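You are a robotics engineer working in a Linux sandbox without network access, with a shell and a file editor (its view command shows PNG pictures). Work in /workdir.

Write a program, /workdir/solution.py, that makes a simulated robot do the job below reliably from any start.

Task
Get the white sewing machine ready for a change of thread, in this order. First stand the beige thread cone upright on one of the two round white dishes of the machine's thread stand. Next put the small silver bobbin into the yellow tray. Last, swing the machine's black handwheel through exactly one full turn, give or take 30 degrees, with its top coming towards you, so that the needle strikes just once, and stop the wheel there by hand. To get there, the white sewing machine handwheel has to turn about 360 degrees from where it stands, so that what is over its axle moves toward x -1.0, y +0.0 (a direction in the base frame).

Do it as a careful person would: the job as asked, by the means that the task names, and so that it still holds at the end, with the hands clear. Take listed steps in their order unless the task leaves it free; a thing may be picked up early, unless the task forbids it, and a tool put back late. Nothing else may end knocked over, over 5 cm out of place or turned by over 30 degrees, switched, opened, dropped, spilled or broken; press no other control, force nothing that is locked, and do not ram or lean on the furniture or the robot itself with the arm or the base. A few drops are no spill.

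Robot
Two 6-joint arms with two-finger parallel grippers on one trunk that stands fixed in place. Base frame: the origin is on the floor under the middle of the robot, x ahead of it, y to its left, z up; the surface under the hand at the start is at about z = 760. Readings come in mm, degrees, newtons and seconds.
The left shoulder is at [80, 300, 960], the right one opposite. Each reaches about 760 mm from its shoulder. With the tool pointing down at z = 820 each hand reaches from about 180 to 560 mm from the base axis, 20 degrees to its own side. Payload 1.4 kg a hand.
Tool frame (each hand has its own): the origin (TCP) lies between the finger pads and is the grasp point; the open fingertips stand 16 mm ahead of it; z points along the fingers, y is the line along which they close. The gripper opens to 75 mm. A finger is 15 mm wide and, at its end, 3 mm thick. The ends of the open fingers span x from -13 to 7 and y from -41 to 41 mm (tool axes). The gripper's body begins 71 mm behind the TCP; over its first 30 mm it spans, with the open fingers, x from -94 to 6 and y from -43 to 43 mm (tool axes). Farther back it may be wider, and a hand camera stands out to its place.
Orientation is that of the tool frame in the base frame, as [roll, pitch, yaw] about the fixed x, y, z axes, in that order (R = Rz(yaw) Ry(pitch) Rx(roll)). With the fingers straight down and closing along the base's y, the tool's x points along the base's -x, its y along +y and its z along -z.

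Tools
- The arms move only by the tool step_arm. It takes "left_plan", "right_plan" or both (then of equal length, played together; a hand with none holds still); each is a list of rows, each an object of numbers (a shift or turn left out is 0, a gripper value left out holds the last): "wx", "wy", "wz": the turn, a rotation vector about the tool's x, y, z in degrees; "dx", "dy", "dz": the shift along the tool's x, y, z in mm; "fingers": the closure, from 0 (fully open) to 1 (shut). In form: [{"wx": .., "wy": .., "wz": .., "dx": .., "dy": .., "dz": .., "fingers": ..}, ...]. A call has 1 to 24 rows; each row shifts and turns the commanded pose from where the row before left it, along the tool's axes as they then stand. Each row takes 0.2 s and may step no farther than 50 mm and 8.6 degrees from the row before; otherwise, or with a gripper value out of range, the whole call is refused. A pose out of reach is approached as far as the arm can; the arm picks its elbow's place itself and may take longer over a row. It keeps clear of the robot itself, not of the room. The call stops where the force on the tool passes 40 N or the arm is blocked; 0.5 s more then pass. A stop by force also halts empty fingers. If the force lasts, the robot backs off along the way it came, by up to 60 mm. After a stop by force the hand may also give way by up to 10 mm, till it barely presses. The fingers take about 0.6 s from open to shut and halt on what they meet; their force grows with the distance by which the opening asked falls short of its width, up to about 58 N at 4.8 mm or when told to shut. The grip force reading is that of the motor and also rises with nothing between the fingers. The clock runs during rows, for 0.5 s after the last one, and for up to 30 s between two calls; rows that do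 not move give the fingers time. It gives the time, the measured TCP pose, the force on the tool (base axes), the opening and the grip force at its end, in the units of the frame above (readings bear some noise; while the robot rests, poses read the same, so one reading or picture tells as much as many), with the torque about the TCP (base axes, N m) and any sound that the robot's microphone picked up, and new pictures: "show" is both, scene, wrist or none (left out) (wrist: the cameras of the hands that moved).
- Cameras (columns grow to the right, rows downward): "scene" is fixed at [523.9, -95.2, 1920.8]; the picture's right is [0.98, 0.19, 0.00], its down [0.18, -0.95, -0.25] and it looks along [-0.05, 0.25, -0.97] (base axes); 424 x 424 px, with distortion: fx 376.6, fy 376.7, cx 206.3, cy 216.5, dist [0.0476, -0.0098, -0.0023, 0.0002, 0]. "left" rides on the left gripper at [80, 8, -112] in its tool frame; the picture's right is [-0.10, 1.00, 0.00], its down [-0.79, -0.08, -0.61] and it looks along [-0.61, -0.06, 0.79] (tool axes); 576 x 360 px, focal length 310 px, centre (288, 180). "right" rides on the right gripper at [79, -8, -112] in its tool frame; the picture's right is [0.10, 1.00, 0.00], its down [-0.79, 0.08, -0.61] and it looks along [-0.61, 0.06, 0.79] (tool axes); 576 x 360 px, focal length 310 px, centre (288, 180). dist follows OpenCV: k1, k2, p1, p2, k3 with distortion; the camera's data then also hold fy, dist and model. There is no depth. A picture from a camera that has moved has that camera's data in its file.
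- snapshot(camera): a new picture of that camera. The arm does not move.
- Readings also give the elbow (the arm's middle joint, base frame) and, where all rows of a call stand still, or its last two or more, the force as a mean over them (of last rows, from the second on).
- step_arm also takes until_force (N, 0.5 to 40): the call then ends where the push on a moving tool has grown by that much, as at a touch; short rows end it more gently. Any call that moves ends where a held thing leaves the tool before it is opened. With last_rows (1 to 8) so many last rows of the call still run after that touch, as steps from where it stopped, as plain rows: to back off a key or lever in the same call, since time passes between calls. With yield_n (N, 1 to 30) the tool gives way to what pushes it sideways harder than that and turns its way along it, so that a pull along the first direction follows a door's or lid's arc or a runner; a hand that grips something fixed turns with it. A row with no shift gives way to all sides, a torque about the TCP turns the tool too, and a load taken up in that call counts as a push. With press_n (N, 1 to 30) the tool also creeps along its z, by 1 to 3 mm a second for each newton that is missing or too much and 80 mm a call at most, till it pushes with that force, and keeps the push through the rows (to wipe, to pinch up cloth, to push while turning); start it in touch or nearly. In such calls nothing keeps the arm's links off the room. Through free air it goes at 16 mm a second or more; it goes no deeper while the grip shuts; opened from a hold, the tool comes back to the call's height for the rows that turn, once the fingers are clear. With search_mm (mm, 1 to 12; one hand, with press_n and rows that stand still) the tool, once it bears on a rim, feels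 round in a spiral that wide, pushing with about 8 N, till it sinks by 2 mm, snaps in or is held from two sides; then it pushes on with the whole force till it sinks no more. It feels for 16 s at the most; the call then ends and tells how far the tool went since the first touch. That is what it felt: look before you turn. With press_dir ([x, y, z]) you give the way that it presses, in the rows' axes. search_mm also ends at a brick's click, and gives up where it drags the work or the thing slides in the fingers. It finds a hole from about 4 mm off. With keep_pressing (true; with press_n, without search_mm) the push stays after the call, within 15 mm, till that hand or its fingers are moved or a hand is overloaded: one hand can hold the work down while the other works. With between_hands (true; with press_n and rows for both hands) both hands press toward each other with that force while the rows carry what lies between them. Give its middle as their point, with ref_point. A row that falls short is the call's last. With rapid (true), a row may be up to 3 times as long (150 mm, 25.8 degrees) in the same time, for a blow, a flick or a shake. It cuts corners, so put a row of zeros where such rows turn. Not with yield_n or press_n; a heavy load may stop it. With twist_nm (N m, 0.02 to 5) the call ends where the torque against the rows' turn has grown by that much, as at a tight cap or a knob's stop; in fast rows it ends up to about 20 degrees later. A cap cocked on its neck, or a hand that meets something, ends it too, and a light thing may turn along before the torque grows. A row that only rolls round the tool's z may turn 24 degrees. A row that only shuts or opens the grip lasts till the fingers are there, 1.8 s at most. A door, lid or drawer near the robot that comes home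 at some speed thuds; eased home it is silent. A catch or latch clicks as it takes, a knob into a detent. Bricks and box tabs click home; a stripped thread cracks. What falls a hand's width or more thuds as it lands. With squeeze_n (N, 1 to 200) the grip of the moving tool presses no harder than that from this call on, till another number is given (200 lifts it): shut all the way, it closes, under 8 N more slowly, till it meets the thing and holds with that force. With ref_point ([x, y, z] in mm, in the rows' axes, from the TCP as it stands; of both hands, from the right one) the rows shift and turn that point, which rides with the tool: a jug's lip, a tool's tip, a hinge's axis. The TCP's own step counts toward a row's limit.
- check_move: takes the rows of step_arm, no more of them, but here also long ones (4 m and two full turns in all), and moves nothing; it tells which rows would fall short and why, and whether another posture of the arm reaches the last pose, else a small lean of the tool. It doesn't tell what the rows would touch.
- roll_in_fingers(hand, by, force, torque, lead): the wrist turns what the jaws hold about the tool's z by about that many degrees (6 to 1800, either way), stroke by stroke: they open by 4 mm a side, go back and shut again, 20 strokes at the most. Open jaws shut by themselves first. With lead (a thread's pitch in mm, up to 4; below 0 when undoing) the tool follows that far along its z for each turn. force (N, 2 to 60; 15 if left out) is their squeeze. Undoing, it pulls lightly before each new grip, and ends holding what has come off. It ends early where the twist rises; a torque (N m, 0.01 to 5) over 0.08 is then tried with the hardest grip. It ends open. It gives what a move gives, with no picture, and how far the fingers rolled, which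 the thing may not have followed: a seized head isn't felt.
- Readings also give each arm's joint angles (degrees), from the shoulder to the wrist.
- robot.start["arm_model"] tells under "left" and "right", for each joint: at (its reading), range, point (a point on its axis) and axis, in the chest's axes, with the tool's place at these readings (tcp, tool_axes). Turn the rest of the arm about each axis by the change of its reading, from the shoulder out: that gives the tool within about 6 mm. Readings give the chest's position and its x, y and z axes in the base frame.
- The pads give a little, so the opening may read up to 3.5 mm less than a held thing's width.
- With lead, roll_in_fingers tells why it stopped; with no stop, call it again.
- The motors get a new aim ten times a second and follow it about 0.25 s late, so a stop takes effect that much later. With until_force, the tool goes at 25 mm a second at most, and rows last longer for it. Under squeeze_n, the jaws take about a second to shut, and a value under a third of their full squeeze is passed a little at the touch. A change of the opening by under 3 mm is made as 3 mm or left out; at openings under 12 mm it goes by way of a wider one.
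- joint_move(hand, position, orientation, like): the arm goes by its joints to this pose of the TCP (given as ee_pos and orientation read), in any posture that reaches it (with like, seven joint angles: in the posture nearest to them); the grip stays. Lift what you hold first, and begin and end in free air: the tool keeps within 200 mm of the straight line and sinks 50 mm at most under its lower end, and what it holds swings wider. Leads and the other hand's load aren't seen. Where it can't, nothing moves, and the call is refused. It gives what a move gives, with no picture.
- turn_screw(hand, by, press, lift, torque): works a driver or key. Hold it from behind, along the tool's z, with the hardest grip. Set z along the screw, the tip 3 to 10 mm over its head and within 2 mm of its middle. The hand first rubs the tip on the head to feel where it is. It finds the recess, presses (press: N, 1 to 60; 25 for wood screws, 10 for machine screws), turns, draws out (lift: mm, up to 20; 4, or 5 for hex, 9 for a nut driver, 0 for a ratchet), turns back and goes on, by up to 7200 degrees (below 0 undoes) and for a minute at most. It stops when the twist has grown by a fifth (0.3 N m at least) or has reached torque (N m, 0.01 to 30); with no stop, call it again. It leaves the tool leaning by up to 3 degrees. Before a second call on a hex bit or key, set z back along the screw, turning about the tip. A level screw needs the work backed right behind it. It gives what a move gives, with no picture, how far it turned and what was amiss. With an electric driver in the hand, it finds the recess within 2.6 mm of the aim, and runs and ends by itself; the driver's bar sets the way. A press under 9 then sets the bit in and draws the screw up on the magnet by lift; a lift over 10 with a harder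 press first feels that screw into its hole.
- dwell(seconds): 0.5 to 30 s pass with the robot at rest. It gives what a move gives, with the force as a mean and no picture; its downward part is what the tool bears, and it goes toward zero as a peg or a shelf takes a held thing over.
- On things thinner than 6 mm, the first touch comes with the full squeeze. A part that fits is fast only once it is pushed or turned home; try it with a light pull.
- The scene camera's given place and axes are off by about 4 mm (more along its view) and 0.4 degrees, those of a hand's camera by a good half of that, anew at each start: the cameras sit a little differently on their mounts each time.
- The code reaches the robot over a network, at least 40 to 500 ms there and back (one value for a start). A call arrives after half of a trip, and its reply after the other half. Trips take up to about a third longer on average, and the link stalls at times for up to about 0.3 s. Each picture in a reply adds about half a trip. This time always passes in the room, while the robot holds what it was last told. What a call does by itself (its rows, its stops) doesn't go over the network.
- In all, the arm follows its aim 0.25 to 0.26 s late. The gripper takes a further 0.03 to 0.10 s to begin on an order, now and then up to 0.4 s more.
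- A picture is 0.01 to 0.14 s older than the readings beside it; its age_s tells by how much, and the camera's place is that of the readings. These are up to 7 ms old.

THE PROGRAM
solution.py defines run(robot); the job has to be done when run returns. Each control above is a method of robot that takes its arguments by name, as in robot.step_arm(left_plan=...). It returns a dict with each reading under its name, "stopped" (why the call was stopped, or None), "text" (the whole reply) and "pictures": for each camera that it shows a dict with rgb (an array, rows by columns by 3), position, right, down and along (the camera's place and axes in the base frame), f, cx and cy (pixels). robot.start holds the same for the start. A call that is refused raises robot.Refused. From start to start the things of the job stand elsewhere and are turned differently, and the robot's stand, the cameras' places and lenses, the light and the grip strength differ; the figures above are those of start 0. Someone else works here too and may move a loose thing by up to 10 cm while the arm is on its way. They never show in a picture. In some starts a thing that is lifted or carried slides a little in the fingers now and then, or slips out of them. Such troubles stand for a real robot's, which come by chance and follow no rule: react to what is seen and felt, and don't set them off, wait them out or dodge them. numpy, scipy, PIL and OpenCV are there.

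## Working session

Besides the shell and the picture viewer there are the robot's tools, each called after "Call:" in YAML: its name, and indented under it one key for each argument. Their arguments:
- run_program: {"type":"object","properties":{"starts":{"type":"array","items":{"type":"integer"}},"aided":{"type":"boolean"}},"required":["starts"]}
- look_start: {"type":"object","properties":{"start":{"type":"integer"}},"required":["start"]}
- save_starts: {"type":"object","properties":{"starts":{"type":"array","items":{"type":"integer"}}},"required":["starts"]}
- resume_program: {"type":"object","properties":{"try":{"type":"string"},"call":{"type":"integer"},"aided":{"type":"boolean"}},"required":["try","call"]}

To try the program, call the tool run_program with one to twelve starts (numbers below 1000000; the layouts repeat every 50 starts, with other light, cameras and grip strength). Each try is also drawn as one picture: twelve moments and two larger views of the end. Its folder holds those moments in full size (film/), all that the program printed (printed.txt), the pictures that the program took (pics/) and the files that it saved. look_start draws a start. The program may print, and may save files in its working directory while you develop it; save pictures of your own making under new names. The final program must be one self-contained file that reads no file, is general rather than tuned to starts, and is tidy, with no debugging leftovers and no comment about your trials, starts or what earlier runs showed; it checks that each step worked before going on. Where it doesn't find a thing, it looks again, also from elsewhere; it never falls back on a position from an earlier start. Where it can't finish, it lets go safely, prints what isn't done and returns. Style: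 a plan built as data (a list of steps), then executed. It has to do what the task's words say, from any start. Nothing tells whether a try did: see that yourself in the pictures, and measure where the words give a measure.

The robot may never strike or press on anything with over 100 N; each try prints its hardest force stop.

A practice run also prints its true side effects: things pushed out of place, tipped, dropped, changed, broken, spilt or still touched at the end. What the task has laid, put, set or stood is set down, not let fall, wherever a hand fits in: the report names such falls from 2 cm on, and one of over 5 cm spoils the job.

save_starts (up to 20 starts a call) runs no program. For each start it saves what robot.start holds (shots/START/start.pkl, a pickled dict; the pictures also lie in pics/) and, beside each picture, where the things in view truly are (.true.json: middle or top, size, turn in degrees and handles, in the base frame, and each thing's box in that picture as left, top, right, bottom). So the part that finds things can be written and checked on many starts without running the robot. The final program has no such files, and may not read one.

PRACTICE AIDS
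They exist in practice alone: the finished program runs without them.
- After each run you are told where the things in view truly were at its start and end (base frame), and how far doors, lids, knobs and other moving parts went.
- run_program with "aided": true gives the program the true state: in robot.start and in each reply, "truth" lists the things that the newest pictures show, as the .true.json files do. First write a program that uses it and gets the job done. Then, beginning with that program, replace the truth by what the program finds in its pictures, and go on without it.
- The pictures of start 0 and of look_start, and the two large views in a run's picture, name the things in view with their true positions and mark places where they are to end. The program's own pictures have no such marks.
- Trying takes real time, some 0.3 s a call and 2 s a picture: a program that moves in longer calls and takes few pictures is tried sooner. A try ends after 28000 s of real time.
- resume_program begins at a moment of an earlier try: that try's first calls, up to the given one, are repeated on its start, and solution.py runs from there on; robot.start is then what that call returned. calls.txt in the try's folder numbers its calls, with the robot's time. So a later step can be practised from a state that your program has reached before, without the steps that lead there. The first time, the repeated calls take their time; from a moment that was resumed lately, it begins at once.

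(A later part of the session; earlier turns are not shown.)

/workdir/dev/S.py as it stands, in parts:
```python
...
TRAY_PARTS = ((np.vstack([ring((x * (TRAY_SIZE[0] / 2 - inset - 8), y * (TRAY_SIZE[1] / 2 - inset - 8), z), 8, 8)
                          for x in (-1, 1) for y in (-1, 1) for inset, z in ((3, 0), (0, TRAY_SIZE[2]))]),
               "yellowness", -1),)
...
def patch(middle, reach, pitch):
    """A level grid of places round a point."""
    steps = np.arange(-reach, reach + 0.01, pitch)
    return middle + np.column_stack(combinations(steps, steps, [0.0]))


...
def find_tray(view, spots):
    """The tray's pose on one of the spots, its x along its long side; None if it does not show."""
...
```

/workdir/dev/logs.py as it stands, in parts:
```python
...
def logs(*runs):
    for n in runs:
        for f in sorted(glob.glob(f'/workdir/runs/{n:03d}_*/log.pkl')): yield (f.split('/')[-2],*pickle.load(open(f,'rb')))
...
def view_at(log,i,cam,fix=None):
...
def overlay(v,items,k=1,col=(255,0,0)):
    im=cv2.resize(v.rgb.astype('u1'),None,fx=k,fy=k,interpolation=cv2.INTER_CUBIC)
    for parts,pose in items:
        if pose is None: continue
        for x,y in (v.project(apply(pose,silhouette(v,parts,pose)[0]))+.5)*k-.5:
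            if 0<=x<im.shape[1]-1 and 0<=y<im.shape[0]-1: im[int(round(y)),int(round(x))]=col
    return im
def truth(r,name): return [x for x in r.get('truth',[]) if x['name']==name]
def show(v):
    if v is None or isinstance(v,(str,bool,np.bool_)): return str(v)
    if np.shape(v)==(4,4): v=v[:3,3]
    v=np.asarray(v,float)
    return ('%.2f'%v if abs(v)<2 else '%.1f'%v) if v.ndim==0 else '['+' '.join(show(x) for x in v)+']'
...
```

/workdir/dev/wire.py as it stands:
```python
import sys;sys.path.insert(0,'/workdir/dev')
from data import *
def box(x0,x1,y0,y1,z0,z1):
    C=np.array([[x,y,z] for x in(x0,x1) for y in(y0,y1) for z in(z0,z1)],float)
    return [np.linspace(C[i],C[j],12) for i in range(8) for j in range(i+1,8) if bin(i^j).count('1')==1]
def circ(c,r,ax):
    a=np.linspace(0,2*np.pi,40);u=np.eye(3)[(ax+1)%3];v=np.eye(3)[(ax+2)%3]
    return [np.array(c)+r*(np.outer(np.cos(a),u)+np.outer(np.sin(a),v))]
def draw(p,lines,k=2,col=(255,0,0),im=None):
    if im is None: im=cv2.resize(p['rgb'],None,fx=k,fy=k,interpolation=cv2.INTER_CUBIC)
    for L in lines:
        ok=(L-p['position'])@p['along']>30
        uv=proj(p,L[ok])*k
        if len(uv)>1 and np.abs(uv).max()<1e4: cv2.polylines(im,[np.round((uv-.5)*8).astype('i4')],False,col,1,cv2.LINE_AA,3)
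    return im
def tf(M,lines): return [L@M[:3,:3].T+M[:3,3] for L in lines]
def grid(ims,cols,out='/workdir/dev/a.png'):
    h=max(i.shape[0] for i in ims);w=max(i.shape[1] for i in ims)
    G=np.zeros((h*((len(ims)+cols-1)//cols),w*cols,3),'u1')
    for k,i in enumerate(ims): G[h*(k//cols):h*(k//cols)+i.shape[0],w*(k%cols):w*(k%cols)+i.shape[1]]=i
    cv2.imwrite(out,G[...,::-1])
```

```bash
cd /workdir && cat src/h_cone.py src/i_bobbin.py
```

```text
# ---------------------------------------------------------------- the cone
# The hand takes it from the side, with the camera toward its foot, and carries it to the dish nearly level.

CONE_WEIGHT = 2.4
PLACE_STAGES = ((0.0, 35.0), (0.0, 0.0), (75.0, 15.0))  # (back, up) from the grip
Way = namedtuple("Way", "height azimuths dips stages")   # stages are (back, up, nod) in the cone's frame
STANDING = Way(108.0, AZIMUTHS, (10.0, 13.0, 16.0, 20.0), ((95.0, 35.0, 20.0), (45.0, 6.0, 4.0), (0.0, 0.0)))
LYING = Way(85.0, (0.0,), (0.0, 5.0, 10.0, 15.0), ((85.0, 0.0), (45.0, 0.0), (0.0, 0.0)))


def is_upright(cone):
    return cone[2, 2] > 0.9


def side_grip(height, azimuth, dip):
    """The tool's pose in the cone's frame."""
    return shift(height * UP) @ aim(azimuth, dip) @ shift([0, 0, 2.0])


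def staged(poses, stages):
    return np.stack([backed(poses, *stage) for stage in stages], axis=-3)


def best_placing(job, hand, hold, lean):
    """The easiest tool pose that stands the held cone on a dish, and its ease.

    At the end of the arm's reach the cone may be a little short of the middle and tipped back.
    """
    dish, azimuth, tip, short = combinations((0, 1), AZIMUTHS, (0.0, 3.0, 6.0, 9.0, 12.0), (0.0, 5.0, 10.0))
    level_hold = hold @ turn(2, heading(inverse(hold)[:3, 2]))
    feet = shift(apply(job.rig.machine, DISHES)[dish] + job.drift) @ turn(2, azimuth) @ shift(np.outer(short, (-1, 0, 0)))
    poses = feet @ lean @ turn(1, -tip) @ inverse(level_hold)
    ease = job.rig.room_now().ease(hand, staged(poses, PLACE_STAGES), WIDEST, ignoring=("cone",))
    sideways = np.abs(wrap(azimuth - heading(feet[:, :3, 3] - ARM_BASE[hand])))
    scores = np.minimum(ease, 0.7) - 0.025 * tip - 0.01 * short - 0.001 * sideways
    return poses[np.argmax(scores)], scores.max()


def best_picking(job, hand, cone, way, dip, roll=0.0):
    """The easiest grip, in the cone's frame, on the cone at that pose, and its ease."""
    grips = side_grip(way.height, np.array(way.azimuths), dip) @ turn(2, roll)
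    poses = cone @ staged(grips, way.stages)
    ease = job.rig.room_now().ease(hand, poses, WIDEST, touching=("table",), ignoring=("cone",))
    ease -= 0.001 * np.abs(wrap(heading(-poses[:, -1, :3, 0] + poses[:, -1, :3, 2]) - heading(cone[:3, 3] - ARM_BASE[hand])))
    return grips[np.argmax(ease)], ease.max()


def placing_eases(job, way):
    """For each hand and dip of the grip, how easily it would stand the cone on a dish."""
    return {(hand, dip): best_placing(job, hand, inverse(side_grip(way.height, 0.0, dip)), np.eye(4))[1]
            for hand in HANDS for dip in way.dips}


def best_carrying(job, cone, way, placings):
    """The score, hand and grip that best get the cone from that pose to a dish."""
    options = []
    for (hand, dip), placing in placings.items():
        if placing > -0.6:
            grip, picking = best_picking(job, hand, cone, way, dip)
            options.append((min(picking, placing + 0.2) + 0.2 * (picking + placing), hand, grip))
    return max(options, key=lambda option: option[0], default=(-9.0, None, None))


def choose_cone_grip(job, cone, way):
    """A hand and a grip that reach a dish too; failing that, any with which the cone can be moved."""
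    score, hand, grip = best_carrying(job, cone, way, placing_eases(job, way))
    job.note("cone grip", best=score, which=hand, up=cone[2, 2])  # DEV
    if score < 0:
        rolls = (0.0,) if way is STANDING else (0.0, 180.0)
        options = [(*best_picking(job, hand, cone, way, dip, roll), hand)
                   for hand in HANDS for dip in (-25.0, -10.0, 0.0, 10.0, 20.0, 30.0, 45.0) for roll in rolls]
        grip, score, hand = max(options, key=lambda option: option[1])
        job.note("cone regrip", best=score, which=hand, grip=rotvec_of(grip))  # DEV
    if score < -0.1:
        raise Trouble("neither arm reaches the cone")
    return hand, grip


def take_cone(job):
    rig, cone = job.rig, locate(job, "cone")
    way = STANDING if is_upright(cone) else LYING
    cone = shift(cone[:3, 3]) if way is STANDING else cone
    job.drift, job.lean = np.zeros(3), np.eye(4)
    hand, grip = choose_cone_grip(job, cone, way)
    arm = job.use(hand)
    arm.travel(cone @ backed(grip, *way.stages[0]))
    arm.fingers(WIDEST)
    from_afar = find_cone(rig.look("scene"), table_spots(rig.machine, 6.0))
    for stage, leaning, tolerance in zip(way.stages, (2.0 if way is STANDING else 6.0, 4.0, 2.0), (45.0, 18.0, 14.0)):
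        arm.slide(cone @ backed(grip, *stage))
        arm.settle(3.0)
        seen = sight_cone(rig.look(hand), cone, leaning)
        job.note("cone seen", leaning=leaning, cone=cone, seen=seen, lean=seen is not None and np.degrees(seen[:2, 2]))  # DEV
        if seen is None or length(apply(seen - cone, [way.height * UP])) > tolerance:
            raise job.lose_track("cone")
        cone = seen
    arm.slide(cone @ grip)
    arm.settle()
    arm.fingers(0.0, 30.0 if way is STANDING else 50.0)
    seen = sight_cone(rig.look(hand), cone, 2.0)
    job.note("cone gripped", cone=cone, seen=seen, opening=arm.opening)  # DEV
    if not 36 < arm.opening < 58:
        raise job.lose_track("cone")
    if from_afar is not None and length(apply(cone - from_afar, [70 * UP])) < 32:
        job.drift = apply(cone - from_afar, [70 * UP])[0] * (1, 1, 0)
    if way is STANDING:
        facing = turn(2, heading(grip[:3, 2]))
        job.lean = inverse(facing) @ shift(-cone[:3, 3]) @ cone @ facing
    job.origin, job.cone_carried = arm.pose, True
    job.take_up("cone", inverse(arm.pose) @ (cone if seen is None else seen))
    arm.slide(arm.aimed, push=CONE_WEIGHT * UP)
    arm.slide(backed(arm.aimed, 8.0, 30.0 if way is STANDING else 60.0))
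    arm.refuge = None
    arm.settle(5.0)
    check_cone_hold(job)


def check_cone_hold(job):
    """See that the cone is still in the fingers, and how it sits there. Tells how far its foot has shifted."""
    arm, before = job.arm, job.hold
    check_hold(job)
    view = job.rig.look(arm.hand)
    for leaning in (6.0, 20.0):
        seen = sight_cone(view, arm.pose @ before, leaning)
        job.note("cone held", cone=arm.pose @ before, seen=seen, opening=arm.opening, foot=seen is not None and (inverse(arm.pose) @ seen - before)[:3, 3], turn=seen is not None and rotvec_of(inverse(arm.pose) @ seen @ inverse(before)))  # DEV
        if seen is not None:
            job.take_up("cone", inverse(arm.pose) @ seen)
            break
    return length(job.hold[:3, 3] - before[:3, 3])


def move_cone_within_reach(job):
    """Put the cone back on the table, turned and placed so that it can be taken in a way that reaches a dish."""
    arm, rig, was = job.arm, job.rig, job.origin @ job.hold
    way = STANDING if was[2, 2] > 0.7 else LYING
    spots = table_spots(rig.machine, 55.0)
    inner = apply(inverse(rig.machine), spots)
    spots = spots[(inner[:, 2] == TABLE_TOP) & (box_gaps(inner, (*TABLE, 0, 2000)) < -100)]
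    attitudes = turn(2, AZIMUTHS[::2]) if way is STANDING else lying(AZIMUTHS[::2])
    cones = (shift(spots)[:, None] @ attitudes).reshape(-1, 4, 4)
    poses = cones @ inverse(job.hold @ turn(2, heading(inverse(job.hold)[:3, 2])))
    ease = rig.room_now().ease(arm.hand, staged(poses, ((0, 0), (0, 50))), WIDEST, arm.load, touching=("table",))
    placings, best = placing_eases(job, way), np.argsort(-ease)[:60]
    scores = [min(ease[k], best_carrying(job, shift(cones[k, :3, 3]) if way is STANDING else cones[k], way, placings)[0])
              for k in best]
    job.note("cone shift", score=max(scores), to=cones[best[np.argmax(scores)]])  # DEV
    if max(scores) < 0:
        raise Trouble("there is no place from which an arm gets the cone to a dish")
    put_back(job, poses[best[np.argmax(scores)]])


def put_back(job, pose):
    """Set the held thing down on the table with the tool at that pose, and take the hand away."""
    arm = job.arm
    arm.travel(backed(pose, 0.0, 50.0))
    arm.settle(4.0)
    set_down(job, pose, WIDEST)
    arm.slide(backed(arm.pose @ shift([0, 0, -65.0]), 0.0, 20.0), push=np.zeros(3))
    arm.refuge = None


def stand_cone(job):
    arm = job.arm
    for _ in range(4):
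        place, ease = best_placing(job, arm.hand, job.hold, job.lean)
        job.note("placing", place=place, ease=ease, tilt=np.degrees((place @ job.hold)[:2, 2]), drift=job.drift)  # DEV
        if ease < -0.6:
            return move_cone_within_reach(job)
        arm.push = CONE_WEIGHT * UP
        arm.travel(backed(place, *PLACE_STAGES[0]))
        arm.settle(4.0)
        if check_cone_hold(job) < 10:
            break
    set_down(job, place, WIDEST)
    arm.refuge = backed(arm.pose, *PLACE_STAGES[2])
    arm.slide(arm.refuge, push=np.zeros(3))
    seen = sight_cone(job.rig.look(arm.hand), job.places["cone"], 8.0)
    job.note("cone left", cone=job.places["cone"], seen=seen, lean=seen is not None and np.degrees(seen[:2, 2]))  # DEV
    if seen is None or not is_upright(seen):
        raise job.lose_track("cone")


def cone_stands_on_dish(job):
    cone = job.places["cone"]
    if cone is None or not is_upright(cone):
        return False
    misses = cone[:3, 3] - apply(job.rig.machine, DISHES)
    return bool(np.any((length(misses[:, :2]) < 36) & (np.abs(misses[:, 2]) < 40)))


# ---------------------------------------------------------------- the bobbin

PINCH = shift([3.0, 0.0, 5.0 - FINGERTIP])  # from the middle of the pinched bobbin to the tool
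PICK_OPENING, LAY_OPENING = 56.0, 42.0


def top_grip(place, azimuth, dip):
    return shift(place + 7.0 * UP) @ aim(azimuth, dip) @ PINCH


def hovering(grip, distance):
    """The tool drawn back along its fingers, so that the hand's camera still sees the place."""
    return shift(0.2 * distance * UP) @ grip @ shift([0, 0, -0.8 * distance])


def best_top_grip(job, hand, place, dip, opening):
    """The ease and the azimuth of the best grip at a place: within reach, with nothing dark under the fingertips."""
    grips = top_grip(place, AZIMUTHS, dip)
    stages = np.stack([hovering(grips, distance) for distance in (0.0, 30.0, 70.0)], axis=1)
    ease = np.minimum(job.rig.room_now().ease(hand, stages, opening, touching=("table",), ignoring=("bobbin",)), 0.7)
    tips = apply(grips, np.column_stack(combinations((-12, 6), np.array([-1.4, -1, 1, 1.4]) * opening / 2, [FINGERTIP])))
    ease -= (1 - ramp(job.rig.overview.values("light", tips, 1.0), 0.3, 0.5)).mean(axis=1) * (opening == PICK_OPENING)
    ease -= 0.001 * np.abs(wrap(AZIMUTHS - heading(place - ARM_BASE[hand])))
    return ease.max(), AZIMUTHS[np.argmax(ease)]


def best_laying(job, hand, tray, dip):
    """The ease, the offset along the tray, the azimuth and the dip for laying down a bobbin taken at that dip."""
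    options = []
    for offset, change in zip(*combinations((0.0, -25.0, 25.0), (0.0, -10.0, 10.0, -20.0, 20.0))):
        ease, azimuth = best_top_grip(job, hand, apply(tray, [(offset, 0, TRAY_FLOOR)])[0], dip + change, LAY_OPENING)
        options.append((ease - 0.004 * abs(offset) - 0.012 * abs(change), offset, azimuth, dip + change))
        if options[0][0] > 0.4:
            break
    return max(options)


def choose_bobbin_grip(job, place, tray):
    options = []
    for hand in HANDS:
        for dip in (100.0, 90.0, 80.0, 70.0, 60.0, 50.0):
            picking, azimuth = best_top_grip(job, hand, place, dip, PICK_OPENING)
            if picking > -0.3:
                laying = best_laying(job, hand, tray, dip)[0]
                options.append((min(picking, laying + 0.2) - 0.005 * abs(dip - 80), hand, azimuth, dip))
    score, *choice = max(options, default=(-1.0,))
    job.note("bobbin grip", best=score, choice=str(choice))  # DEV
    if score < -0.3:
        raise Trouble("neither arm reaches both the bobbin and the tray")
    return choice


def sight_bobbin(job, view, place, reach):
    """Where the hand's camera shows the bobbin, within reach of a place."""
    likeness, seen = max(find_bobbins(view, patch(place, reach, 1.5), 2, 20.0), key=lambda lead: lead[0], default=(0, None))
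    job.note("bobbin seen", guess=place, seen=seen, scores=[likeness])  # DEV
    if likeness < 0.42:
        raise job.lose_track("bobbin")
    return seen


def take_bobbin(job):
    rig, tray, place = job.rig, locate(job, "tray"), locate(job, "bobbin")[:3, 3]
    job.false_leads.append(place)
    job.record("bobbin", None)
    hand, azimuth, dip = choose_bobbin_grip(job, place, tray)
    arm = job.use(hand)
    arm.travel(hovering(top_grip(place, azimuth, dip), 70.0))
    arm.fingers(PICK_OPENING)
    arm.settle(4.0)
    view = rig.look(hand)
    offset = fingertip_offset(view, arm.pose, arm.opening)
    if offset is not None:
        view.pose, rig.camera_fixes[hand] = view.pose @ shift(offset), rig.camera_fixes[hand] @ shift(offset)
    place = sight_bobbin(job, view, place, 45.0)
    job.false_leads.pop()
    arm.slide(hovering(top_grip(place, azimuth, dip), 28.0))
    arm.settle()
    goal = place = sight_bobbin(job, rig.look(hand), place, 18.0)
    for _ in range(3):
        arm.slide(backed(top_grip(goal, azimuth, dip), 0.0, 12.0))
        arm.settle(1.5)
        arm.lower_to_touch(30.0)
        arm.rest()
        place = sight_bobbin(job, rig.look(hand), place, 15.0)
        miss = place + 7.0 * UP - (arm.pose @ inverse(PINCH))[:3, 3]
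        job.note("table", miss=miss)  # DEV
        if length(miss[:2]) < 5 and miss[2] > -6:
            break
        goal = goal + miss * (1, 1, 0)
        arm.slide(backed(arm.aimed, 0.0, 12.0))
    arm.fingers(0.0, 20.0)
    job.note("bobbin gripped", opening=arm.opening)  # DEV
    if not 8 < arm.opening < 30:
        raise job.lose_track("bobbin")
    job.origin = arm.pose
    job.take_up("bobbin", inverse(arm.pose) @ shift(place))
    arm.slide(backed(arm.aimed, 0.0, 40.0))
    arm.refuge = None
    check_hold(job)


def lay_bobbin(job):
    rig, arm, tray = job.rig, job.arm, locate(job, "tray")
    ease, offset, azimuth, dip = best_laying(job, arm.hand, tray, np.degrees(np.arctan2(-job.hold[2, 2], -job.hold[0, 2])))
    job.note("laying", ease=ease, offset=offset, az=azimuth, dip=dip)  # DEV
    middle = [(offset, 0.0, TRAY_FLOOR)]
    arm.travel(hovering(top_grip(apply(tray, middle)[0], azimuth, dip), 70.0))
    arm.settle(4.0)
    check_hold(job)
    seen = find_tray(rig.look(arm.hand), patch(tray[:3, 3], 45.0, 5.0))
    job.note("tray seen", tray=tray, seen=seen, opening=arm.opening)  # DEV
    if seen is None or abs(seen[:3, 0] @ tray[:3, 0]) < 0.85:
        raise job.lose_track("tray")
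    place = seen[:3, 3] + offset * seen[:3, 0] * np.sign(seen[:3, 0] @ tray[:3, 0]) + TRAY_FLOOR * UP
    arm.slide(hovering(top_grip(place, azimuth, dip), 28.0))
    arm.settle(3.0)
    if not yellow_round(rig.look(arm.hand), place):
        raise job.lose_track("tray")
    set_down(job, top_grip(place, azimuth, dip), LAY_OPENING)
    arm.slide(backed(arm.aimed, 0.0, 20.0), push=np.zeros(3))
    arm.slide(hovering(arm.aimed, 50.0))
    arm.fingers(WIDEST)
    view = rig.look(arm.hand)
    job.bobbin_laid = yellow_round(view, sight_bobbin(job, view, place, 45.0))
    if not job.bobbin_laid:
        raise Trouble("the bobbin lies outside of the tray")
```

```bash
cd /workdir && cat src/j_wheel.py src/k_run.py; cat dev/build.py; ls dev
```

```text
# ---------------------------------------------------------------- the handwheel
# The shut fingertips press on the wheel's face, a quarter turn from its white mark, and take it round like a crank.

FULL_TURN, CLOSE_ENOUGH = 360.0, 18.0
CRANK_RADIUS, CRANK_LEAD, CRANK_PRESS = 38.0, -90.0, 9.0
NAIL = np.array([-6.0, 3.0, FINGERTIP])  # the point of the fingertips that meets the wheel


def crank_poses(wheel, slant, angles, gap, radius=CRANK_RADIUS):
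    return wheel @ shift(spoke(np.asarray(angles, float), radius) - (0, gap, 0)) @ slant @ shift(-NAIL)


def nail_place(arm, wheel):
    """The angle, gap and radius at which the fingertips are before the wheel's face."""
    x, y, z = apply(inverse(wheel) @ arm.pose, [NAIL])[0]
    return np.degrees(np.arctan2(-x, z)), -y, np.hypot(x, z)


def choose_crank(job, wheel):
    """The hand, and its orientation in the wheel's frame, that go round most easily with reach to spare."""
    azimuths, dips = combinations(np.arange(45.0, 116.0, 5.0), np.arange(0.0, 31.0, 5.0))
    slants = aim(azimuths, dips)
    poses = np.stack([crank_poses(wheel, slants, angle, gap, radius) for angle in range(0, 360, 45)
                      for gap, radius in ((-12.0, CRANK_RADIUS + 14), (60.0, CRANK_RADIUS))], axis=1)
    options = []
    for hand in HANDS:
        ease = job.rig.room_now().ease(hand, poses, 0.0, touching=("wheel", "machine"))
        scores = np.minimum(ease, 0.7) - 0.01 * np.abs(azimuths - 90) - 0.012 * np.abs(dips - 9)
        options.append((scores.max(), hand, np.argmax(scores)))
    score, hand, best = max(options)
    job.note("crank", score=score, which=hand, az=azimuths[best], dip=dips[best])  # DEV
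    if score < -0.6:
        raise Trouble("neither arm reaches the wheel")
    return hand, slants[best]


def read_wheel(job, wheel, reach, leeway=180.0):
    """Look at the wheel and add up how far its mark has come. Gives the wheel's frame and whether the mark showed.

    A mark counts if, within the leeway, it has come no farther than the fingertips have.
    """
    view = job.rig.look(job.arm.hand)
    seen = sight_wheel(view, wheel, reach)
    mark = None if seen is None else find_mark(view, seen)
    odds = 0.0 if mark is None or job.mark is None else wrap(mark - job.mark - job.unseen / 2)
    marked = mark is not None and abs(odds) <= abs(job.unseen) / 2 + leeway
    if marked:
        job.mark, job.turned, job.unseen = mark, job.turned + job.unseen / 2 + odds, 0.0
    nail = apply(inverse(wheel) @ job.arm.pose, [NAIL])[0]  # DEV
    job.note("wheel", wheel=wheel, seen=seen, mark=mark, turned=job.turned, unseen=job.unseen, true=[x["now"] for x in job.rig.readings.get("truth", []) if "handwheel" in x["name"]], nail=[np.hypot(nail[0], nail[2]), np.degrees(np.arctan2(-nail[0], nail[2])) % 360, nail[1]])  # DEV
    return wheel if seen is None else seen, marked


def turn_left(job):
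    return FULL_TURN - job.turned - job.unseen


def face_wheel(job, wheel, slant):
    """Hold the hand before the wheel where its camera sees the mark, and give the wheel's frame."""
    for angle, gap in ((90.0, 70.0), (180.0, 70.0), (270.0, 70.0), (90.0, 40.0), (0.0, 90.0)):
        job.arm.travel(crank_poses(wheel, slant, angle, gap))
        job.arm.settle(4.0)
        wheel, marked = read_wheel(job, wheel, 36.0)
        if marked:
            return wheel
    raise Trouble("the wheel's mark does not show")


def stroke_wheel(job, wheel, slant, stroke, press, drive):
    """Take the wheel on from where the fingertips are; tells by how many degrees they followed."""
    arm = job.arm
    angle, gap, radius = nail_place(arm, wheel)
    if gap < -22 or not 12 < radius < WHEEL_RADIUS + 8:
        raise Trouble("the fingertips have slid from their place on the wheel")
    angles = angle + np.linspace(0, stroke, 6)
    pushes = ((0, press, 0) + spoke(angles + 90, np.sign(stroke) * drive)) @ wheel[:3, :3].T
    job.note("stroke", drive=drive, press=press, stroke=stroke)  # DEV
    try:
        with suppress(Blocked):
            arm.follow(solve_joints(arm.hand, crank_poses(wheel, slant, angles, gap, radius)), 6.0, pushes)
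    finally:
        followed = wrap(nail_place(arm, wheel)[0] - angle)
        job.unseen += followed
    job.note("twist", moved=followed, twist=length(rotvec_of(inverse(arm.pose) @ arm.command)), off=length((arm.pose - arm.command)[:3, 3]))  # DEV
    return followed


def crank(job, wheel, slant):
    """Take the wheel round to the end of its turn, hold it still there and lift off.

    The drive grows where the fingertips fall short of a stroke, the press where the mark falls short of them.
    """
    arm, seat, way = job.arm, job.mark + CRANK_LEAD, np.sign(turn_left(job))
    press, drive = CRANK_PRESS, 2.3
    arm.slide(crank_poses(wheel, slant, seat, 20.0), 20.0)
    arm.settle()
    wheel = read_wheel(job, wheel, 12.0, 30.0)[0]
    arm.slide(crank_poses(wheel, slant, seat, -4.0))
    arm.rest(press * wheel[:3, 1])
    for _ in range(50):
        expected = turn_left(job)
        read_wheel(job, wheel @ shift([0, -nail_place(arm, wheel)[1], 0]), 9.0, 45.0)
        if way * turn_left(job) < 5:
            break
        press = np.clip(press + 0.08 * way * (turn_left(job) - expected), max(CRANK_PRESS, 1.6 * drive), 16.0)
        stroke = way * np.clip(0.4 * way * turn_left(job), 7.0, 25.0)
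        drive = np.clip(drive + 0.04 * way * (stroke - stroke_wheel(job, wheel, slant, stroke, press, drive)), 0.0, 9.0)
    arm.rest(press * wheel[:3, 1])
    arm.slide(arm.aimed, push=np.zeros(3))
    arm.slide(shift(-30 * wheel[:3, 1]) @ arm.aimed)


def turn_wheel(job):
    wheel = job.rig.machine @ shift(WHEEL_FACE)
    hand, slant = choose_crank(job, wheel)
    job.use(hand).fingers(0.0, 15.0)
    wheel = face_wheel(job, wheel, slant)
    if not wheel_has_turned(job):
        crank(job, wheel, slant)
        face_wheel(job, wheel, slant)


def wheel_has_turned(job):
    return job.unseen == 0 and abs(turn_left(job)) < CLOSE_ENOUGH


# ---------------------------------------------------------------- the plan

Step = namedtuple("Step", "name actions is_done tries")

PLAN = [Step("find the sewing machine", (locate_machine,), lambda job: job.rig.room is not None, 3),
        Step("pick up the thread cone", (take_cone,), lambda job: job.held == "cone" or cone_stands_on_dish(job), 8),
        Step("stand the cone on a dish", (stand_cone, survey), cone_stands_on_dish, 7),
        Step("pick up the bobbin", (take_bobbin,), lambda job: job.held == "bobbin" or job.bobbin_laid, 10),
        Step("lay the bobbin in the tray", (lay_bobbin, survey), lambda job: job.bobbin_laid, 6),
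        Step("turn the handwheel once", (turn_wheel, survey), wheel_has_turned, 6)]


def back_off(job):
    """After trouble, take the hand back into free air, with what it still holds, and look at the table again."""
    arm = job.arm
    if arm is None:
        return
    arm.rest()
    if job.held:
        job.rig.call("dwell", seconds=1.5)
        if arm.opening < 6:
            job.give_up(None)
    elif 6 < arm.opening < 50:
        arm.fingers(WIDEST)
    if arm.refuge is not None:
        arm.slide(arm.refuge)
    if job.held != "cone":
        glance(job)
        survey(job)


def let_go(job):
    """Put what the hand still holds back where it was taken from."""
    if job.held:
        put_back(job, job.origin)


def attempt(job, name, *actions):
    try:
        for action in actions:
            action(job)
    except (Trouble, ValueError) as trouble:
        job.note("TROUBLE", name=name, what=str(trouble))  # DEV
        __import__("traceback").print_exc() if isinstance(trouble, ValueError) else None  # DEV
        print(f"{name}: {trouble}")
        return False
    return True


def steps_left(job):
    """The plan from its first step whose result does not hold."""
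    return next((PLAN[number:] for number, step in enumerate(PLAN) if not step.is_done(job)), [])


def run(robot):
    job, tries = Job(robot), Counter()
    while left := steps_left(job):
        step = left[0]
        tries[step.name] += 1
        if tries[step.name] > step.tries:
            break
        if not attempt(job, step.name, *step.actions):
            attempt(job, "back off", back_off)
    if job.rig.room is not None:
        attempt(job, "let go", let_go)
        attempt(job, "take the hands away", park_arms)
    print("Not done: " + "; ".join(step.name for step in left if not step.is_done(job)) if left else "Done.")
import glob,sys,re
def text(dev=True):
    s=''.join(open(f).read() for f in sorted(glob.glob('/workdir/src/?_*.py')))
    return s if dev else ''.join(l for l in s.splitlines(True) if not l.rstrip().endswith('# DEV'))
if __name__=='__main__':
    open('/workdir/dev/S.py','w').write(text())
    if len(sys.argv)>1:
        if sys.argv[1]=='final': open('/workdir/solution.py','w').write(text(False))
        else:
            extra=open(sys.argv[2]).read() if len(sys.argv)>2 else ''
            open('/workdir/solution.py','w').write(text()+extra+"\n\nimport sys;sys.path.insert(0,'/workdir/dev')\nimport harness\nrun=harness.wrapped(run)\n")
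S.py
__pycache__
a.png
b.png
build.py
cache.pkl
data.py
harness.py
kin.py
lib0.py
logs.py
m0.png
m12.png
m24.png
m36.png
m48.png
mont.py
src_v1
t_blk.py
t_blk2.py
t_bob.py
t_bob2.py
t_cache.py
t_cone.py
t_cone2.py
t_crank.py
t_dbg.py
t_fing.py
t_fric.py
t_m2.py
t_machine.py
t_pic.py
t_plan.py
t_r2.py
t_reach.py
t_scene.py
t_str.py
t_tab.py
t_things.py
t_tips.py
t_wheel0.py
t_wr.py
t_wr2.py
t_wv.py
tab.py
wire.py
x1.py
x_wheel.py
```

```bash
cd /workdir && cat dev/logs.py dev/harness.py dev/t_pic.py dev/t_bob2.py dev/t_plan.py dev/t_scene.py dev/t_str.py; ls runs | tail -30
```

```text
import sys,glob,pickle;sys.path[:0]=['/workdir/dev']
from wire import *
import S
from S import *
np.set_printoptions(precision=1,suppress=True,linewidth=170)
def logs(*runs):
    for n in runs:
        for f in sorted(glob.glob(f'/workdir/runs/{n:03d}_*/log.pkl')): yield (f.split('/')[-2],*pickle.load(open(f,'rb')))
def tool(r,h):
    ro,pi,ya=r[h+'_orientation'];return shift(r[h+'_ee_pos'])@turn(2,ya)@turn(1,pi)@turn(0,ro)
def joints(r,h): return np.array(r[h+'_joint angles'])[[0,1,3,4,5,6]]
def view_at(log,i,cam,fix=None):
    while cam not in (log[i][2].get('pictures') or {}): i-=1
    r={}
    for k in range(i+1): r.update(log[k][2])
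    v=View(log[i][2]['pictures'][cam])
    if fix is not None: v.pose=v.pose@fix
    for h in HANDS:
        if h==cam: v.covered|=v.shape_mask([apply(tool(r,h),x) for x in gripper_shapes(r[h+'_opening'])],8)
        elif cam=='scene': v.covered|=v.ball_mask(*arm_balls(h,joints(r,h),r[h+'_opening']))
    return v,r
def overlay(v,items,k=1,col=(255,0,0)):
    im=cv2.resize(v.rgb.astype('u1'),None,fx=k,fy=k,interpolation=cv2.INTER_CUBIC)
    for parts,pose in items:
        if pose is None: continue
        for x,y in (v.project(apply(pose,silhouette(v,parts,pose)[0]))+.5)*k-.5:
            if 0<=x<im.shape[1]-1 and 0<=y<im.shape[0]-1: im[int(round(y)),int(round(x))]=col
    return im
def truth(r,name): return [x for x in r.get('truth',[]) if x['name']==name]
def show(v):
    if v is None or isinstance(v,(str,bool,np.bool_)): return str(v)
    if np.shape(v)==(4,4): v=v[:3,3]
    v=np.asarray(v,float)
    return ('%.2f'%v if abs(v)<2 else '%.1f'%v) if v.ndim==0 else '['+' '.join(show(x) for x in v)+']'
def story(log,notes,only=None):
    for i,tag,kw in notes:
        if only and not any(tag.startswith(o) for o in only): continue
        print(i,'%.0fs'%log[i][2].get('time',-1),tag,*[f'{k}={show(v)}' for k,v in kw.items() if k not in('hand','fixes','M')])
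if __name__=='__main__':
    for name,log,notes in logs(*[int(a) for a in sys.argv[1:] if a.isdigit()]):
        print('==',name);story(log,notes,[a for a in sys.argv[1:] if not a.isdigit()])
"""dev only: logs every reply and builds solution.py"""
import pickle,time,traceback,numpy as np
class Logged:
    def __init__(s,robot): s._r=robot;s.start=robot.start;s.Refused=robot.Refused;s.log=[('start',{},robot.start)];s.notes=[]
    def __getattr__(s,name):
        f=getattr(s._r,name)
        def g(**kw):
            r=f(**kw);s.log.append((name,kw,r));return r
        return g
    def note(s,tag,**kw): s.notes.append((len(s.log)-1,tag,kw))
    def save(s): pickle.dump((s.log,s.notes),open('log.pkl','wb'))
def wrapped(run):
    def go(robot):
        np.set_printoptions(precision=1,suppress=True,linewidth=170)
        L=Logged(robot)
        try: run(L)
        except Exception: traceback.print_exc(limit=-4)
        finally: L.save()
    return go
from logs import *
run=int(sys.argv[1]);ims=[]
for a in sys.argv[2:]:
    s,ii=a.split(':')
    name,log,notes=[x for x in [(f.split('/')[-2],*pickle.load(open(f,'rb'))) for f in glob.glob(f'/workdir/runs/{run:03d}_start{s}/log.pkl')]][0]
    for i in map(int,ii.split(',')):
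        while not log[i][2].get('pictures'): i-=1
        for cam,p in log[i][2]['pictures'].items():
            im=p['rgb'].copy();cv2.putText(im,f'{s}:{i}',(5,20),0,.6,(255,0,255),2);ims.append(im)
grid(ims,3 if len(ims)>4 else 2)
from logs import *
import time
for name,log,notes in logs(*map(int,sys.argv[1:])):
    n=0;print(name)
    for i,tag,kw in notes:
        if tag=='bobbin seen' and n<5:
            n+=1
            v,r=view_at(log,i,kw['hand'],kw['fixes'][kw['hand']]);t0=time.time()
            f=find_bobbins(v,patch(kw['guess'],45,1.5),2,20.)
            T=tool(r,kw['hand']);tip=apply(T,[(4,0,16),(-10,0,16)])[:,2].min()
            print('  ',i,'old',show(kw['seen']),'new',show(f[0][1]),'%.2f %.2f'%(f[0][0],f[1][0]),'tip z %.1f'%tip,'in tool',apply(inverse(T),[f[0][1]+5.5*UP])[0],'%.1fs'%(time.time()-t0))
from logs import *
from multiprocessing import Pool
class R:
    def __init__(s,d): s.start=d;s.n=[]
    def note(s,tag,**kw): s.n.append((tag,kw))
def setup(s):
    d,t=load(s);r=R(d);job=Job(r);rig=job.rig;rig.machine=t['M'];rig.room=Room(t['M'])
    rig.overview=view_at([('s',{},d)],0,'scene')[0]
    for h in HANDS: rig.readings[h+'_joint angles']=list(np.insert(PARKED-np.eye(6)[0]*35,2,0))
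    job.record('cone',shift([*t['cone'][:2],780]));job.record('tray',shift([*t['tray'][:2],780])@turn(2,t['tray_yaw']));job.record('bobbin',shift([*t['bobbin'][:2],780]))
    return job,r,t
def one(s):
    job,r,t=setup(s);out=''
    try:
        h,g=choose_cone_grip(job,job.places['cone'],STANDING);out+='cone %s %.2f az %d dip %d'%(h[0],r.n[0][1]['best'],heading(g[:3,2]),-np.degrees(np.arcsin(g[2,2])))+(' REGRIP' if len(r.n)>1 else '')
        pl=best_placing(job,h,inverse(g),np.eye(4));job.record('cone',pl[0]@inverse(g));out+=' place %.2f'%pl[1]
    except Trouble as e: out+=str(e)
    try:
        c=choose_bobbin_grip(job,job.places['bobbin'][:3,3],job.places['tray']);out+=' | bob %.2f %s %d %d lay %s'%(r.n[-1][1]['best'],c[0][0],c[1],c[2],show(best_laying(job,c[0],job.places['tray'],c[2])))
    except Trouble as e: out+=' | '+str(e)
    return s,out
if __name__=='__main__':
    for s,o in Pool(2).map(one,range(50)): print(s,o)
import sys,time,os;sys.path[:0]=['/workdir/dev']
from logs import *
from multiprocessing import Pool
def one(s):
    d,t=load(s);v,_=view_at([('s',{},d)],0,'scene')
    f=find_machine(v)
    if f is None: return s,'NO MACHINE',None
    M,v.pose=f;T=t['M']@inverse(M);em=inverse(t['M'])@M
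    c=find_cone(v,M);tr=find_tray(v,M)
    arms=v.covered
    if c is not None: v.covered=v.covered|v.shape_mask([apply(c,p[0]) for p in CONE_PARTS],1)
    v.covered=v.covered|v.shape_mask(machine_shapes(M))
    b=find_bobbins(v,table_spots(M,3.),4)
    e=lambda p,q:length((apply(T,[p])[0]-q)[:2])
    hid=lambda q:'(arm)' if arms[tuple(np.clip(v.project(apply(inverse(T),[q]))[0][::-1].astype(int),0,423))] else '(hid)' if v.covered[tuple(np.clip(v.project(apply(inverse(T),[q]))[0][::-1].astype(int),0,423))] else ''
    out=''
    if length(em[:2,3])>16 or abs(heading(em[:3,0]))>1.2: out+=' machine %s %.1f'%(em[:2,3],heading(em[:3,0]))
    if c is None or e(c[:3,3],t['cone'])>6 or c[2,2]<.9: out+=' cone %s%s'%(c is not None and '%.0f up%.1f'%(e(c[:3,3],t['cone']),c[2,2]),hid(t['cone']))
    if tr is None or e(tr[:3,3],t['tray'])>6: out+=' tray %s%s'%(tr is not None and '%.0f'%e(tr[:3,3],t['tray']),hid(t['tray']))
    if e(b[0][1],t['bobbin'])>5 or b[0][0]<b[1][0]+.1: out+=' bobbin %s%s'%([('%.2f'%x,int(e(p,t['bobbin']))) for x,p in b],hid(t['bobbin']))
    return s,out,(length(em[:2,3]),b[0][0],b[1][0])
if __name__=='__main__':
    ss=[int(a) for a in sys.argv[1:]] or sorted(int(x) for x in os.listdir('../shots'))
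    R=Pool(2).map(one,ss)
    for s,o,_ in R:
        if o: print(s,o)
    print(len(R),np.percentile([r[2] for r in R if r[2]],[5,50,95],axis=0).round(2).tolist())
from logs import *
for name,log,notes in logs(*[int(a) for a in sys.argv[1:2]]):
    if sys.argv[2:] and name.split('start')[1] not in sys.argv[2:]: continue
    print('==',name,[(kw['which'],kw['az'],kw['dip']) for i,t,kw in notes if t=='crank'][:1]);line=''
    for i,t,kw in notes:
        if t=='wheel':
            if line: print(line)
            tr=kw['true'][0] if kw['true'] else np.nan;n=kw['nail']
            line='%3d true %5.0f est %4.0f%s r%2.0f a%3.0f y%5.1f slip %3.0f'%(i,tr,kw['turned']+kw['unseen'],'m' if kw['mark'] is not None else ' ' if kw['seen'] is not None else '?',*n,wrap(n[1]-90-tr))
        if t=='stroke': line+=' | N %.0f T %.1f stroke %2.0f'%(kw['press'],kw['drive'],kw['stroke'])
        if t=='twist': line+=' moved %3.0f twist %4.1f off %3.0f'%(kw['moved'],kw['twist'],kw['off'])
        if t=='TROUBLE': line+=' TROUBLE '+kw['what'][:60]
    print(line)
006_start10
007_start10
008_start10
009_start10
010_start10
011_start10
012_start10
013_start0
014_start0
014_start8
015_start1
015_start2
015_start3
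015_start4
015_start5
015_start6
015_start7
015_start9
021_start2
021_start20
021_start3
021_start31
021_start49
021_start56
021_start72
021_start8
022_start20
022_start3
022_start31
022_start72
```

```bash
cd /workdir/dev && python logs.py 21 tray laying TROUBLE table 'bobbin grip' | cut -c1-200
```

```text
== 021_start2
38 -1s bobbin grip best=0.70 choice=['right', np.float64(40.0), 80.0]
52 -1s table miss=[1.52 2.2 2.2]
53 74s bobbin gripped opening=25.1
54 76s laying ease=0.66 offset=0.00 az=30.0 dip=79.8
56 -1s tray seen tray=[286.9 72.1 779.8] seen=[286.6 76.1 787.2] opening=25.1
== 021_start20
49 -1s bobbin grip best=-0.22 choice=['left', np.float64(-40.0), 100.0]
49 -1s TROUBLE name=pick up the bobbin what=the left arm has no clear way
53 -1s bobbin grip best=0.66 choice=['left', np.float64(-60.0), 80.0]
67 -1s table miss=[0.54 -2.2 2.3]
68 88s bobbin gripped opening=24.9
69 89s laying ease=0.46 offset=0.00 az=-60.0 dip=79.9
71 -1s tray seen tray=[280.9 173.3 779.3] seen=[279.7 180.8 781.2] opening=24.9
== 021_start3
43 -1s bobbin grip best=0.66 choice=['left', np.float64(-60.0), 80.0]
50 -1s TROUBLE name=pick up the bobbin what=the bobbin is not where it seemed to be
55 -1s bobbin grip best=0.69 choice=['left', np.float64(-30.0), 80.0]
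73 -1s table miss=[-8.9 5.1 8.1]
83 -1s table miss=[13.4 -8.7 -4.0]
94 -1s table miss=[-6.8 4.5 3.4]
96 124s bobbin gripped opening=24.3
97 126s laying ease=0.63 offset=0.00 az=-20.0 dip=80.7
99 -1s tray seen tray=[320.0 267.8 779.9] seen=[317.8 269.8 776.9] opening=24.3
136 178s TROUBLE name=turn the handwheel once what=stopped in row 4 (right hand): the force on the tool passed its limit at 40 N (the readings are from after the stop); the commanded pose is now the m
162 221s TROUBLE name=turn the handwheel once what=stopped in row 7 (right hand): the arm was blocked (hand on something outside); the commanded pose is now the measured one
211 283s TROUBLE name=turn the handwheel once what=stopped in row 3 (right hand): the force on the tool passed its limit at 40 N (the readings are from after the stop); the commanded pose is now the m
239 326s TROUBLE name=turn the handwheel once what=stopped in row 12 (right hand): the arm was blocked (hand on something outside); the commanded pose is now the measured one
286 387s TROUBLE name=turn the handwheel once what=stopped in row 5 (right hand): the force on the tool passed its limit at 40 N (the readings are from after the stop); the commanded pose is now the m
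312 428s TROUBLE name=turn the handwheel once what=stopped in row 12 (right hand): the arm was blocked (hand on something outside); the commanded pose is now the measured one
== 021_start31
40 -1s bobbin grip best=0.65 choice=['left', np.float64(-50.0), 70.0]
55 -1s table miss=[5.9 -4.9 -0.98]
56 99s TROUBLE name=pick up the bobbin what=the left arm cannot reach
61 -1s bobbin grip best=0.65 choice=['left', np.float64(-50.0), 70.0]
76 -1s table miss=[5.7 -6.0 -0.18]
77 135s TROUBLE name=pick up the bobbin what=the left arm cannot reach
82 -1s bobbin grip best=0.65 choice=['left', np.float64(-50.0), 70.0]
96 -1s table miss=[1.06 0.76 6.0]
97 172s bobbin gripped opening=24.1
97 172s TROUBLE name=pick up the bobbin what=the left arm cannot reach
103 -1s laying ease=0.68 offset=0.00 az=-40.0 dip=69.8
105 -1s tray seen tray=[577.0 118.8 780.2] seen=[586.2 104.4 783.7] opening=23.8
558 908s TROUBLE name=turn the handwheel once what=stopped in row 5 (right hand): the force on the tool passed its limit at 40 N (the readings are from after the stop); the commanded pose is now the m
== 021_start49
39 -1s bobbin grip best=0.70 choice=['right', np.float64(-10.0), 80.0]
42 -1s TROUBLE name=pick up the bobbin what=the bobbin is not where it seemed to be
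47 -1s bobbin grip best=0.70 choice=['right', np.float64(-10.0), 80.0]
50 -1s TROUBLE name=pick up the bobbin what=the bobbin is not where it seemed to be
58 -1s bobbin grip best=-1.00 choice=[]
58 -1s TROUBLE name=pick up the bobbin what=neither arm reaches both the bobbin and the tray
72 -1s bobbin grip best=-1.00 choice=[]
72 -1s TROUBLE name=pick up the bobbin what=neither arm reaches both the bobbin and the tray
89 -1s TROUBLE name=pick up the bobbin what=the bobbin shows nowhere
106 -1s TROUBLE name=pick up the bobbin what=the bobbin shows nowhere
123 -1s TROUBLE name=pick up the bobbin what=the bobbin shows nowhere
137 -1s bobbin grip best=-1.00 choice=[]
137 -1s TROUBLE name=pick up the bobbin what=neither arm reaches both the bobbin and the tray
154 -1s TROUBLE name=pick up the bobbin what=the bobbin shows nowhere
171 -1s TROUBLE name=pick up the bobbin what=the bobbin shows nowhere
== 021_start56
37 -1s bobbin grip best=0.70 choice=['right', np.float64(10.0), 80.0]
51 -1s table miss=[8.2 -0.87 -5.4]
64 -1s table miss=[-7.6 -2.0 0.27]
77 -1s table miss=[-7.5 -2.1 3.8]
79 94s bobbin gripped opening=24.8
80 95s laying ease=0.66 offset=0.00 az=20.0 dip=79.5
84 -1s tray seen tray=[330.6 88.4 781.3] seen=[329.6 107.6 788.1] opening=24.8
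== 021_start72
42 -1s bobbin grip best=0.70 choice=['left', np.float64(-30.0), 80.0]
57 -1s table miss=[0.61 -0.85 -1.53]
58 79s bobbin gripped opening=24.6
59 81s laying ease=0.57 offset=0.00 az=10.0 dip=70.3
62 -1s tray seen tray=[346.0 420.8 777.2] seen=[337.4 472.6 792.9] opening=24.6
122 153s TROUBLE name=turn the handwheel once what=stopped in row 5 (left hand): the force on the tool passed its limit at 40 N (the readings are from after the stop); the commanded pose is now the me
== 021_start8
37 -1s bobbin grip best=0.52 choice=['left', np.float64(-40.0), 50.0]
52 -1s table miss=[6.8 -7.3 -9.2]
61 -1s table miss=[-0.60 -1.08 -7.8]
72 -1s table miss=[-3.0 2.3 -12.1]
74 93s bobbin gripped opening=0.00
74 93s TROUBLE name=pick up the bobbin what=the bobbin is not where it seemed to be
79 -1s bobbin grip best=0.51 choice=['left', np.float64(-40.0), 50.0]
95 -1s table miss=[-1.70 2.8 -3.4]
96 124s bobbin gripped opening=24.4
97 125s laying ease=0.45 offset=0.00 az=-60.0 dip=48.9
100 -1s tray seen tray=[631.4 168.7 780.0] seen=[626.9 170.1 768.7] opening=24.1
103 -1s TROUBLE name=lay the bobbin in the tray what=the tray is not where it seemed to be
109 -1s laying ease=0.45 offset=0.00 az=-60.0 dip=48.9
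112 -1s tray seen tray=[628.3 172.0 780.4] seen=[623.3 171.2 768.5] opening=24.1
117 -1s TROUBLE name=lay the bobbin in the tray what=the tray is not where it seemed to be
123 -1s laying ease=0.45 offset=0.00 az=-60.0 dip=48.9
126 -1s tray seen tray=[628.4 171.9 780.3] seen=[626.0 161.7 764.9] opening=24.1
128 -1s TROUBLE name=lay the bobbin in the tray what=the tray is not where it seemed to be
134 -1s laying ease=0.45 offset=0.00 az=-60.0 dip=48.9
138 -1s tray seen tray=[628.5 172.1 780.2] seen=[625.2 164.3 765.7] opening=24.1
140 -1s TROUBLE name=lay the bobbin in the tray what=the tray is not where it seemed to be
146 -1s laying ease=0.45 offset=0.00 az=-60.0 dip=48.9
149 -1s tray seen tray=[628.4 172.0 780.2] seen=[625.7 162.0 765.3] opening=24.1
153 -1s TROUBLE name=lay the bobbin in the tray what=the tray is not where it seemed to be
159 -1s laying ease=0.45 offset=0.00 az=-60.0 dip=48.9
160 218s TROUBLE name=lay the bobbin in the tray what=stopped in row 5 (left hand): the held thing left the tool; the commanded pose is now the measured one
168 -1s bobbin grip best=-1.00 choice=[]
168 -1s TROUBLE name=pick up the bobbin what=neither arm reaches both the bobbin and the tray
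176 -1s bobbin grip best=-1.00 choice=[]
176 -1s TROUBLE name=pick up the bobbin what=neither arm reaches both the bobbin and the tray
187 -1s bobbin grip best=-0.34 choice=['left', np.float64(10.0), 50.0]
187 -1s TROUBLE name=pick up the bobbin what=neither arm reaches both the bobbin and the tray
202 -1s bobbin grip best=-1.07 choice=['right', np.float64(0.0), 50.0]
202 -1s TROUBLE name=pick up the bobbin what=neither arm reaches both the bobbin and the tray
217 -1s bobbin grip best=-1.06 choice=['right', np.float64(-40.0), 50.0]
217 -1s TROUBLE name=pick up the bobbin what=neither arm reaches both the bobbin and the tray
232 -1s bobbin grip best=-1.06 choice=['right', np.float64(10.0), 50.0]
232 -1s TROUBLE name=pick up the bobbin what=neither arm reaches both the bobbin and the tray
250 -1s TROUBLE name=pick up the bobbin what=the bobbin shows nowhere
265 -1s bobbin grip best=-1.00 choice=[]
265 -1s TROUBLE name=pick up the bobbin what=neither arm reaches both the bobbin and the tray
```

```bash
cd /workdir/dev && cat > t_tray.py <<'E'
from logs import *
ims=[]
want=dict((a.split(':')[0],None) for a in sys.argv[2:])
for name,log,notes in logs(int(sys.argv[1])):
    s=name.split('start')[1]
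    if s not in want: continue
    i,tag,kw=[n for n in notes if n[1]=='tray seen'][0]
    h=kw['hand'];k=i;n=0
    while k<len(log) and n<3:
        if h in (log[k][2].get('pictures') or {}):
            v,r=view_at(log,k,h,kw['fixes'][h]);n+=1
            t=find_tray(v,patch(kw['tray'][:3,3],120.,6.))
            tr=truth(r,'yellow tray') or [x for x in r.get('truth',[]) if 'tray' in x['name']]
            print(s,k,show(kw['tray']),show(t),tr and tr[0].get('middle',tr[0]))
            im=overlay(v,[(TRAY_PARTS,t)]);im[v.covered]=im[v.covered]//2+60
            cv2.putText(im,f'{s}:{k}',(5,20),0,.6,(255,0,255),2);ims.append(im)
        k+=1
grid(ims,3)
E
python build.py; python t_tray.py 21 8 72 56
```

```text
56 84 [330.6 88.4 781.3] [329.6 107.5 788.1] {'name': 'finished tray', 'top': [335.0, 92.0, 783.0], 'size': [140.0, 80.0], 'yaw': -80.0}
56 87 [330.6 88.4 781.3] [330.3 107.1 786.3] {'name': 'finished tray', 'top': [335.0, 92.0, 783.0], 'size': [140.0, 80.0], 'yaw': -80.0}
56 99 [330.6 88.4 781.3] [329.7 107.9 787.1] {'name': 'finished tray', 'top': [335.0, 92.0, 783.0], 'size': [140.0, 80.0], 'yaw': -80.0}
72 62 [346.0 420.8 777.2] [337.3 472.6 792.9] {'name': 'finished tray', 'top': [330.0, 457.0, 783.0], 'size': [140.0, 80.0], 'yaw': -83.0}
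72 64 [346.0 420.8 777.2] [333.7 478.3 789.0] {'name': 'finished tray', 'top': [330.0, 457.0, 783.0], 'size': [140.0, 80.0], 'yaw': -83.0}
72 78 [346.0 420.8 777.2] [335.5 486.9 790.2] {'name': 'finished tray', 'top': [329.0, 464.0, 783.0], 'size': [140.0, 80.0], 'yaw': -83.0}
8 100 [631.4 168.7 780.0] [627.1 169.2 768.3] {'name': 'finished tray', 'top': [630.0, 168.0, 783.0], 'size': [140.0, 80.0], 'yaw': -152.0}
8 103 [631.4 168.7 780.0] [632.8 157.3 769.5] {'name': 'finished tray', 'top': [630.0, 168.0, 783.0], 'size': [140.0, 80.0], 'yaw': -152.0}
8 112 [631.4 168.7 780.0] [623.3 171.5 768.6] {'name': 'finished tray', 'top': [627.0, 171.0, 783.0], 'size': [140.0, 80.0], 'yaw': -151.0}
```

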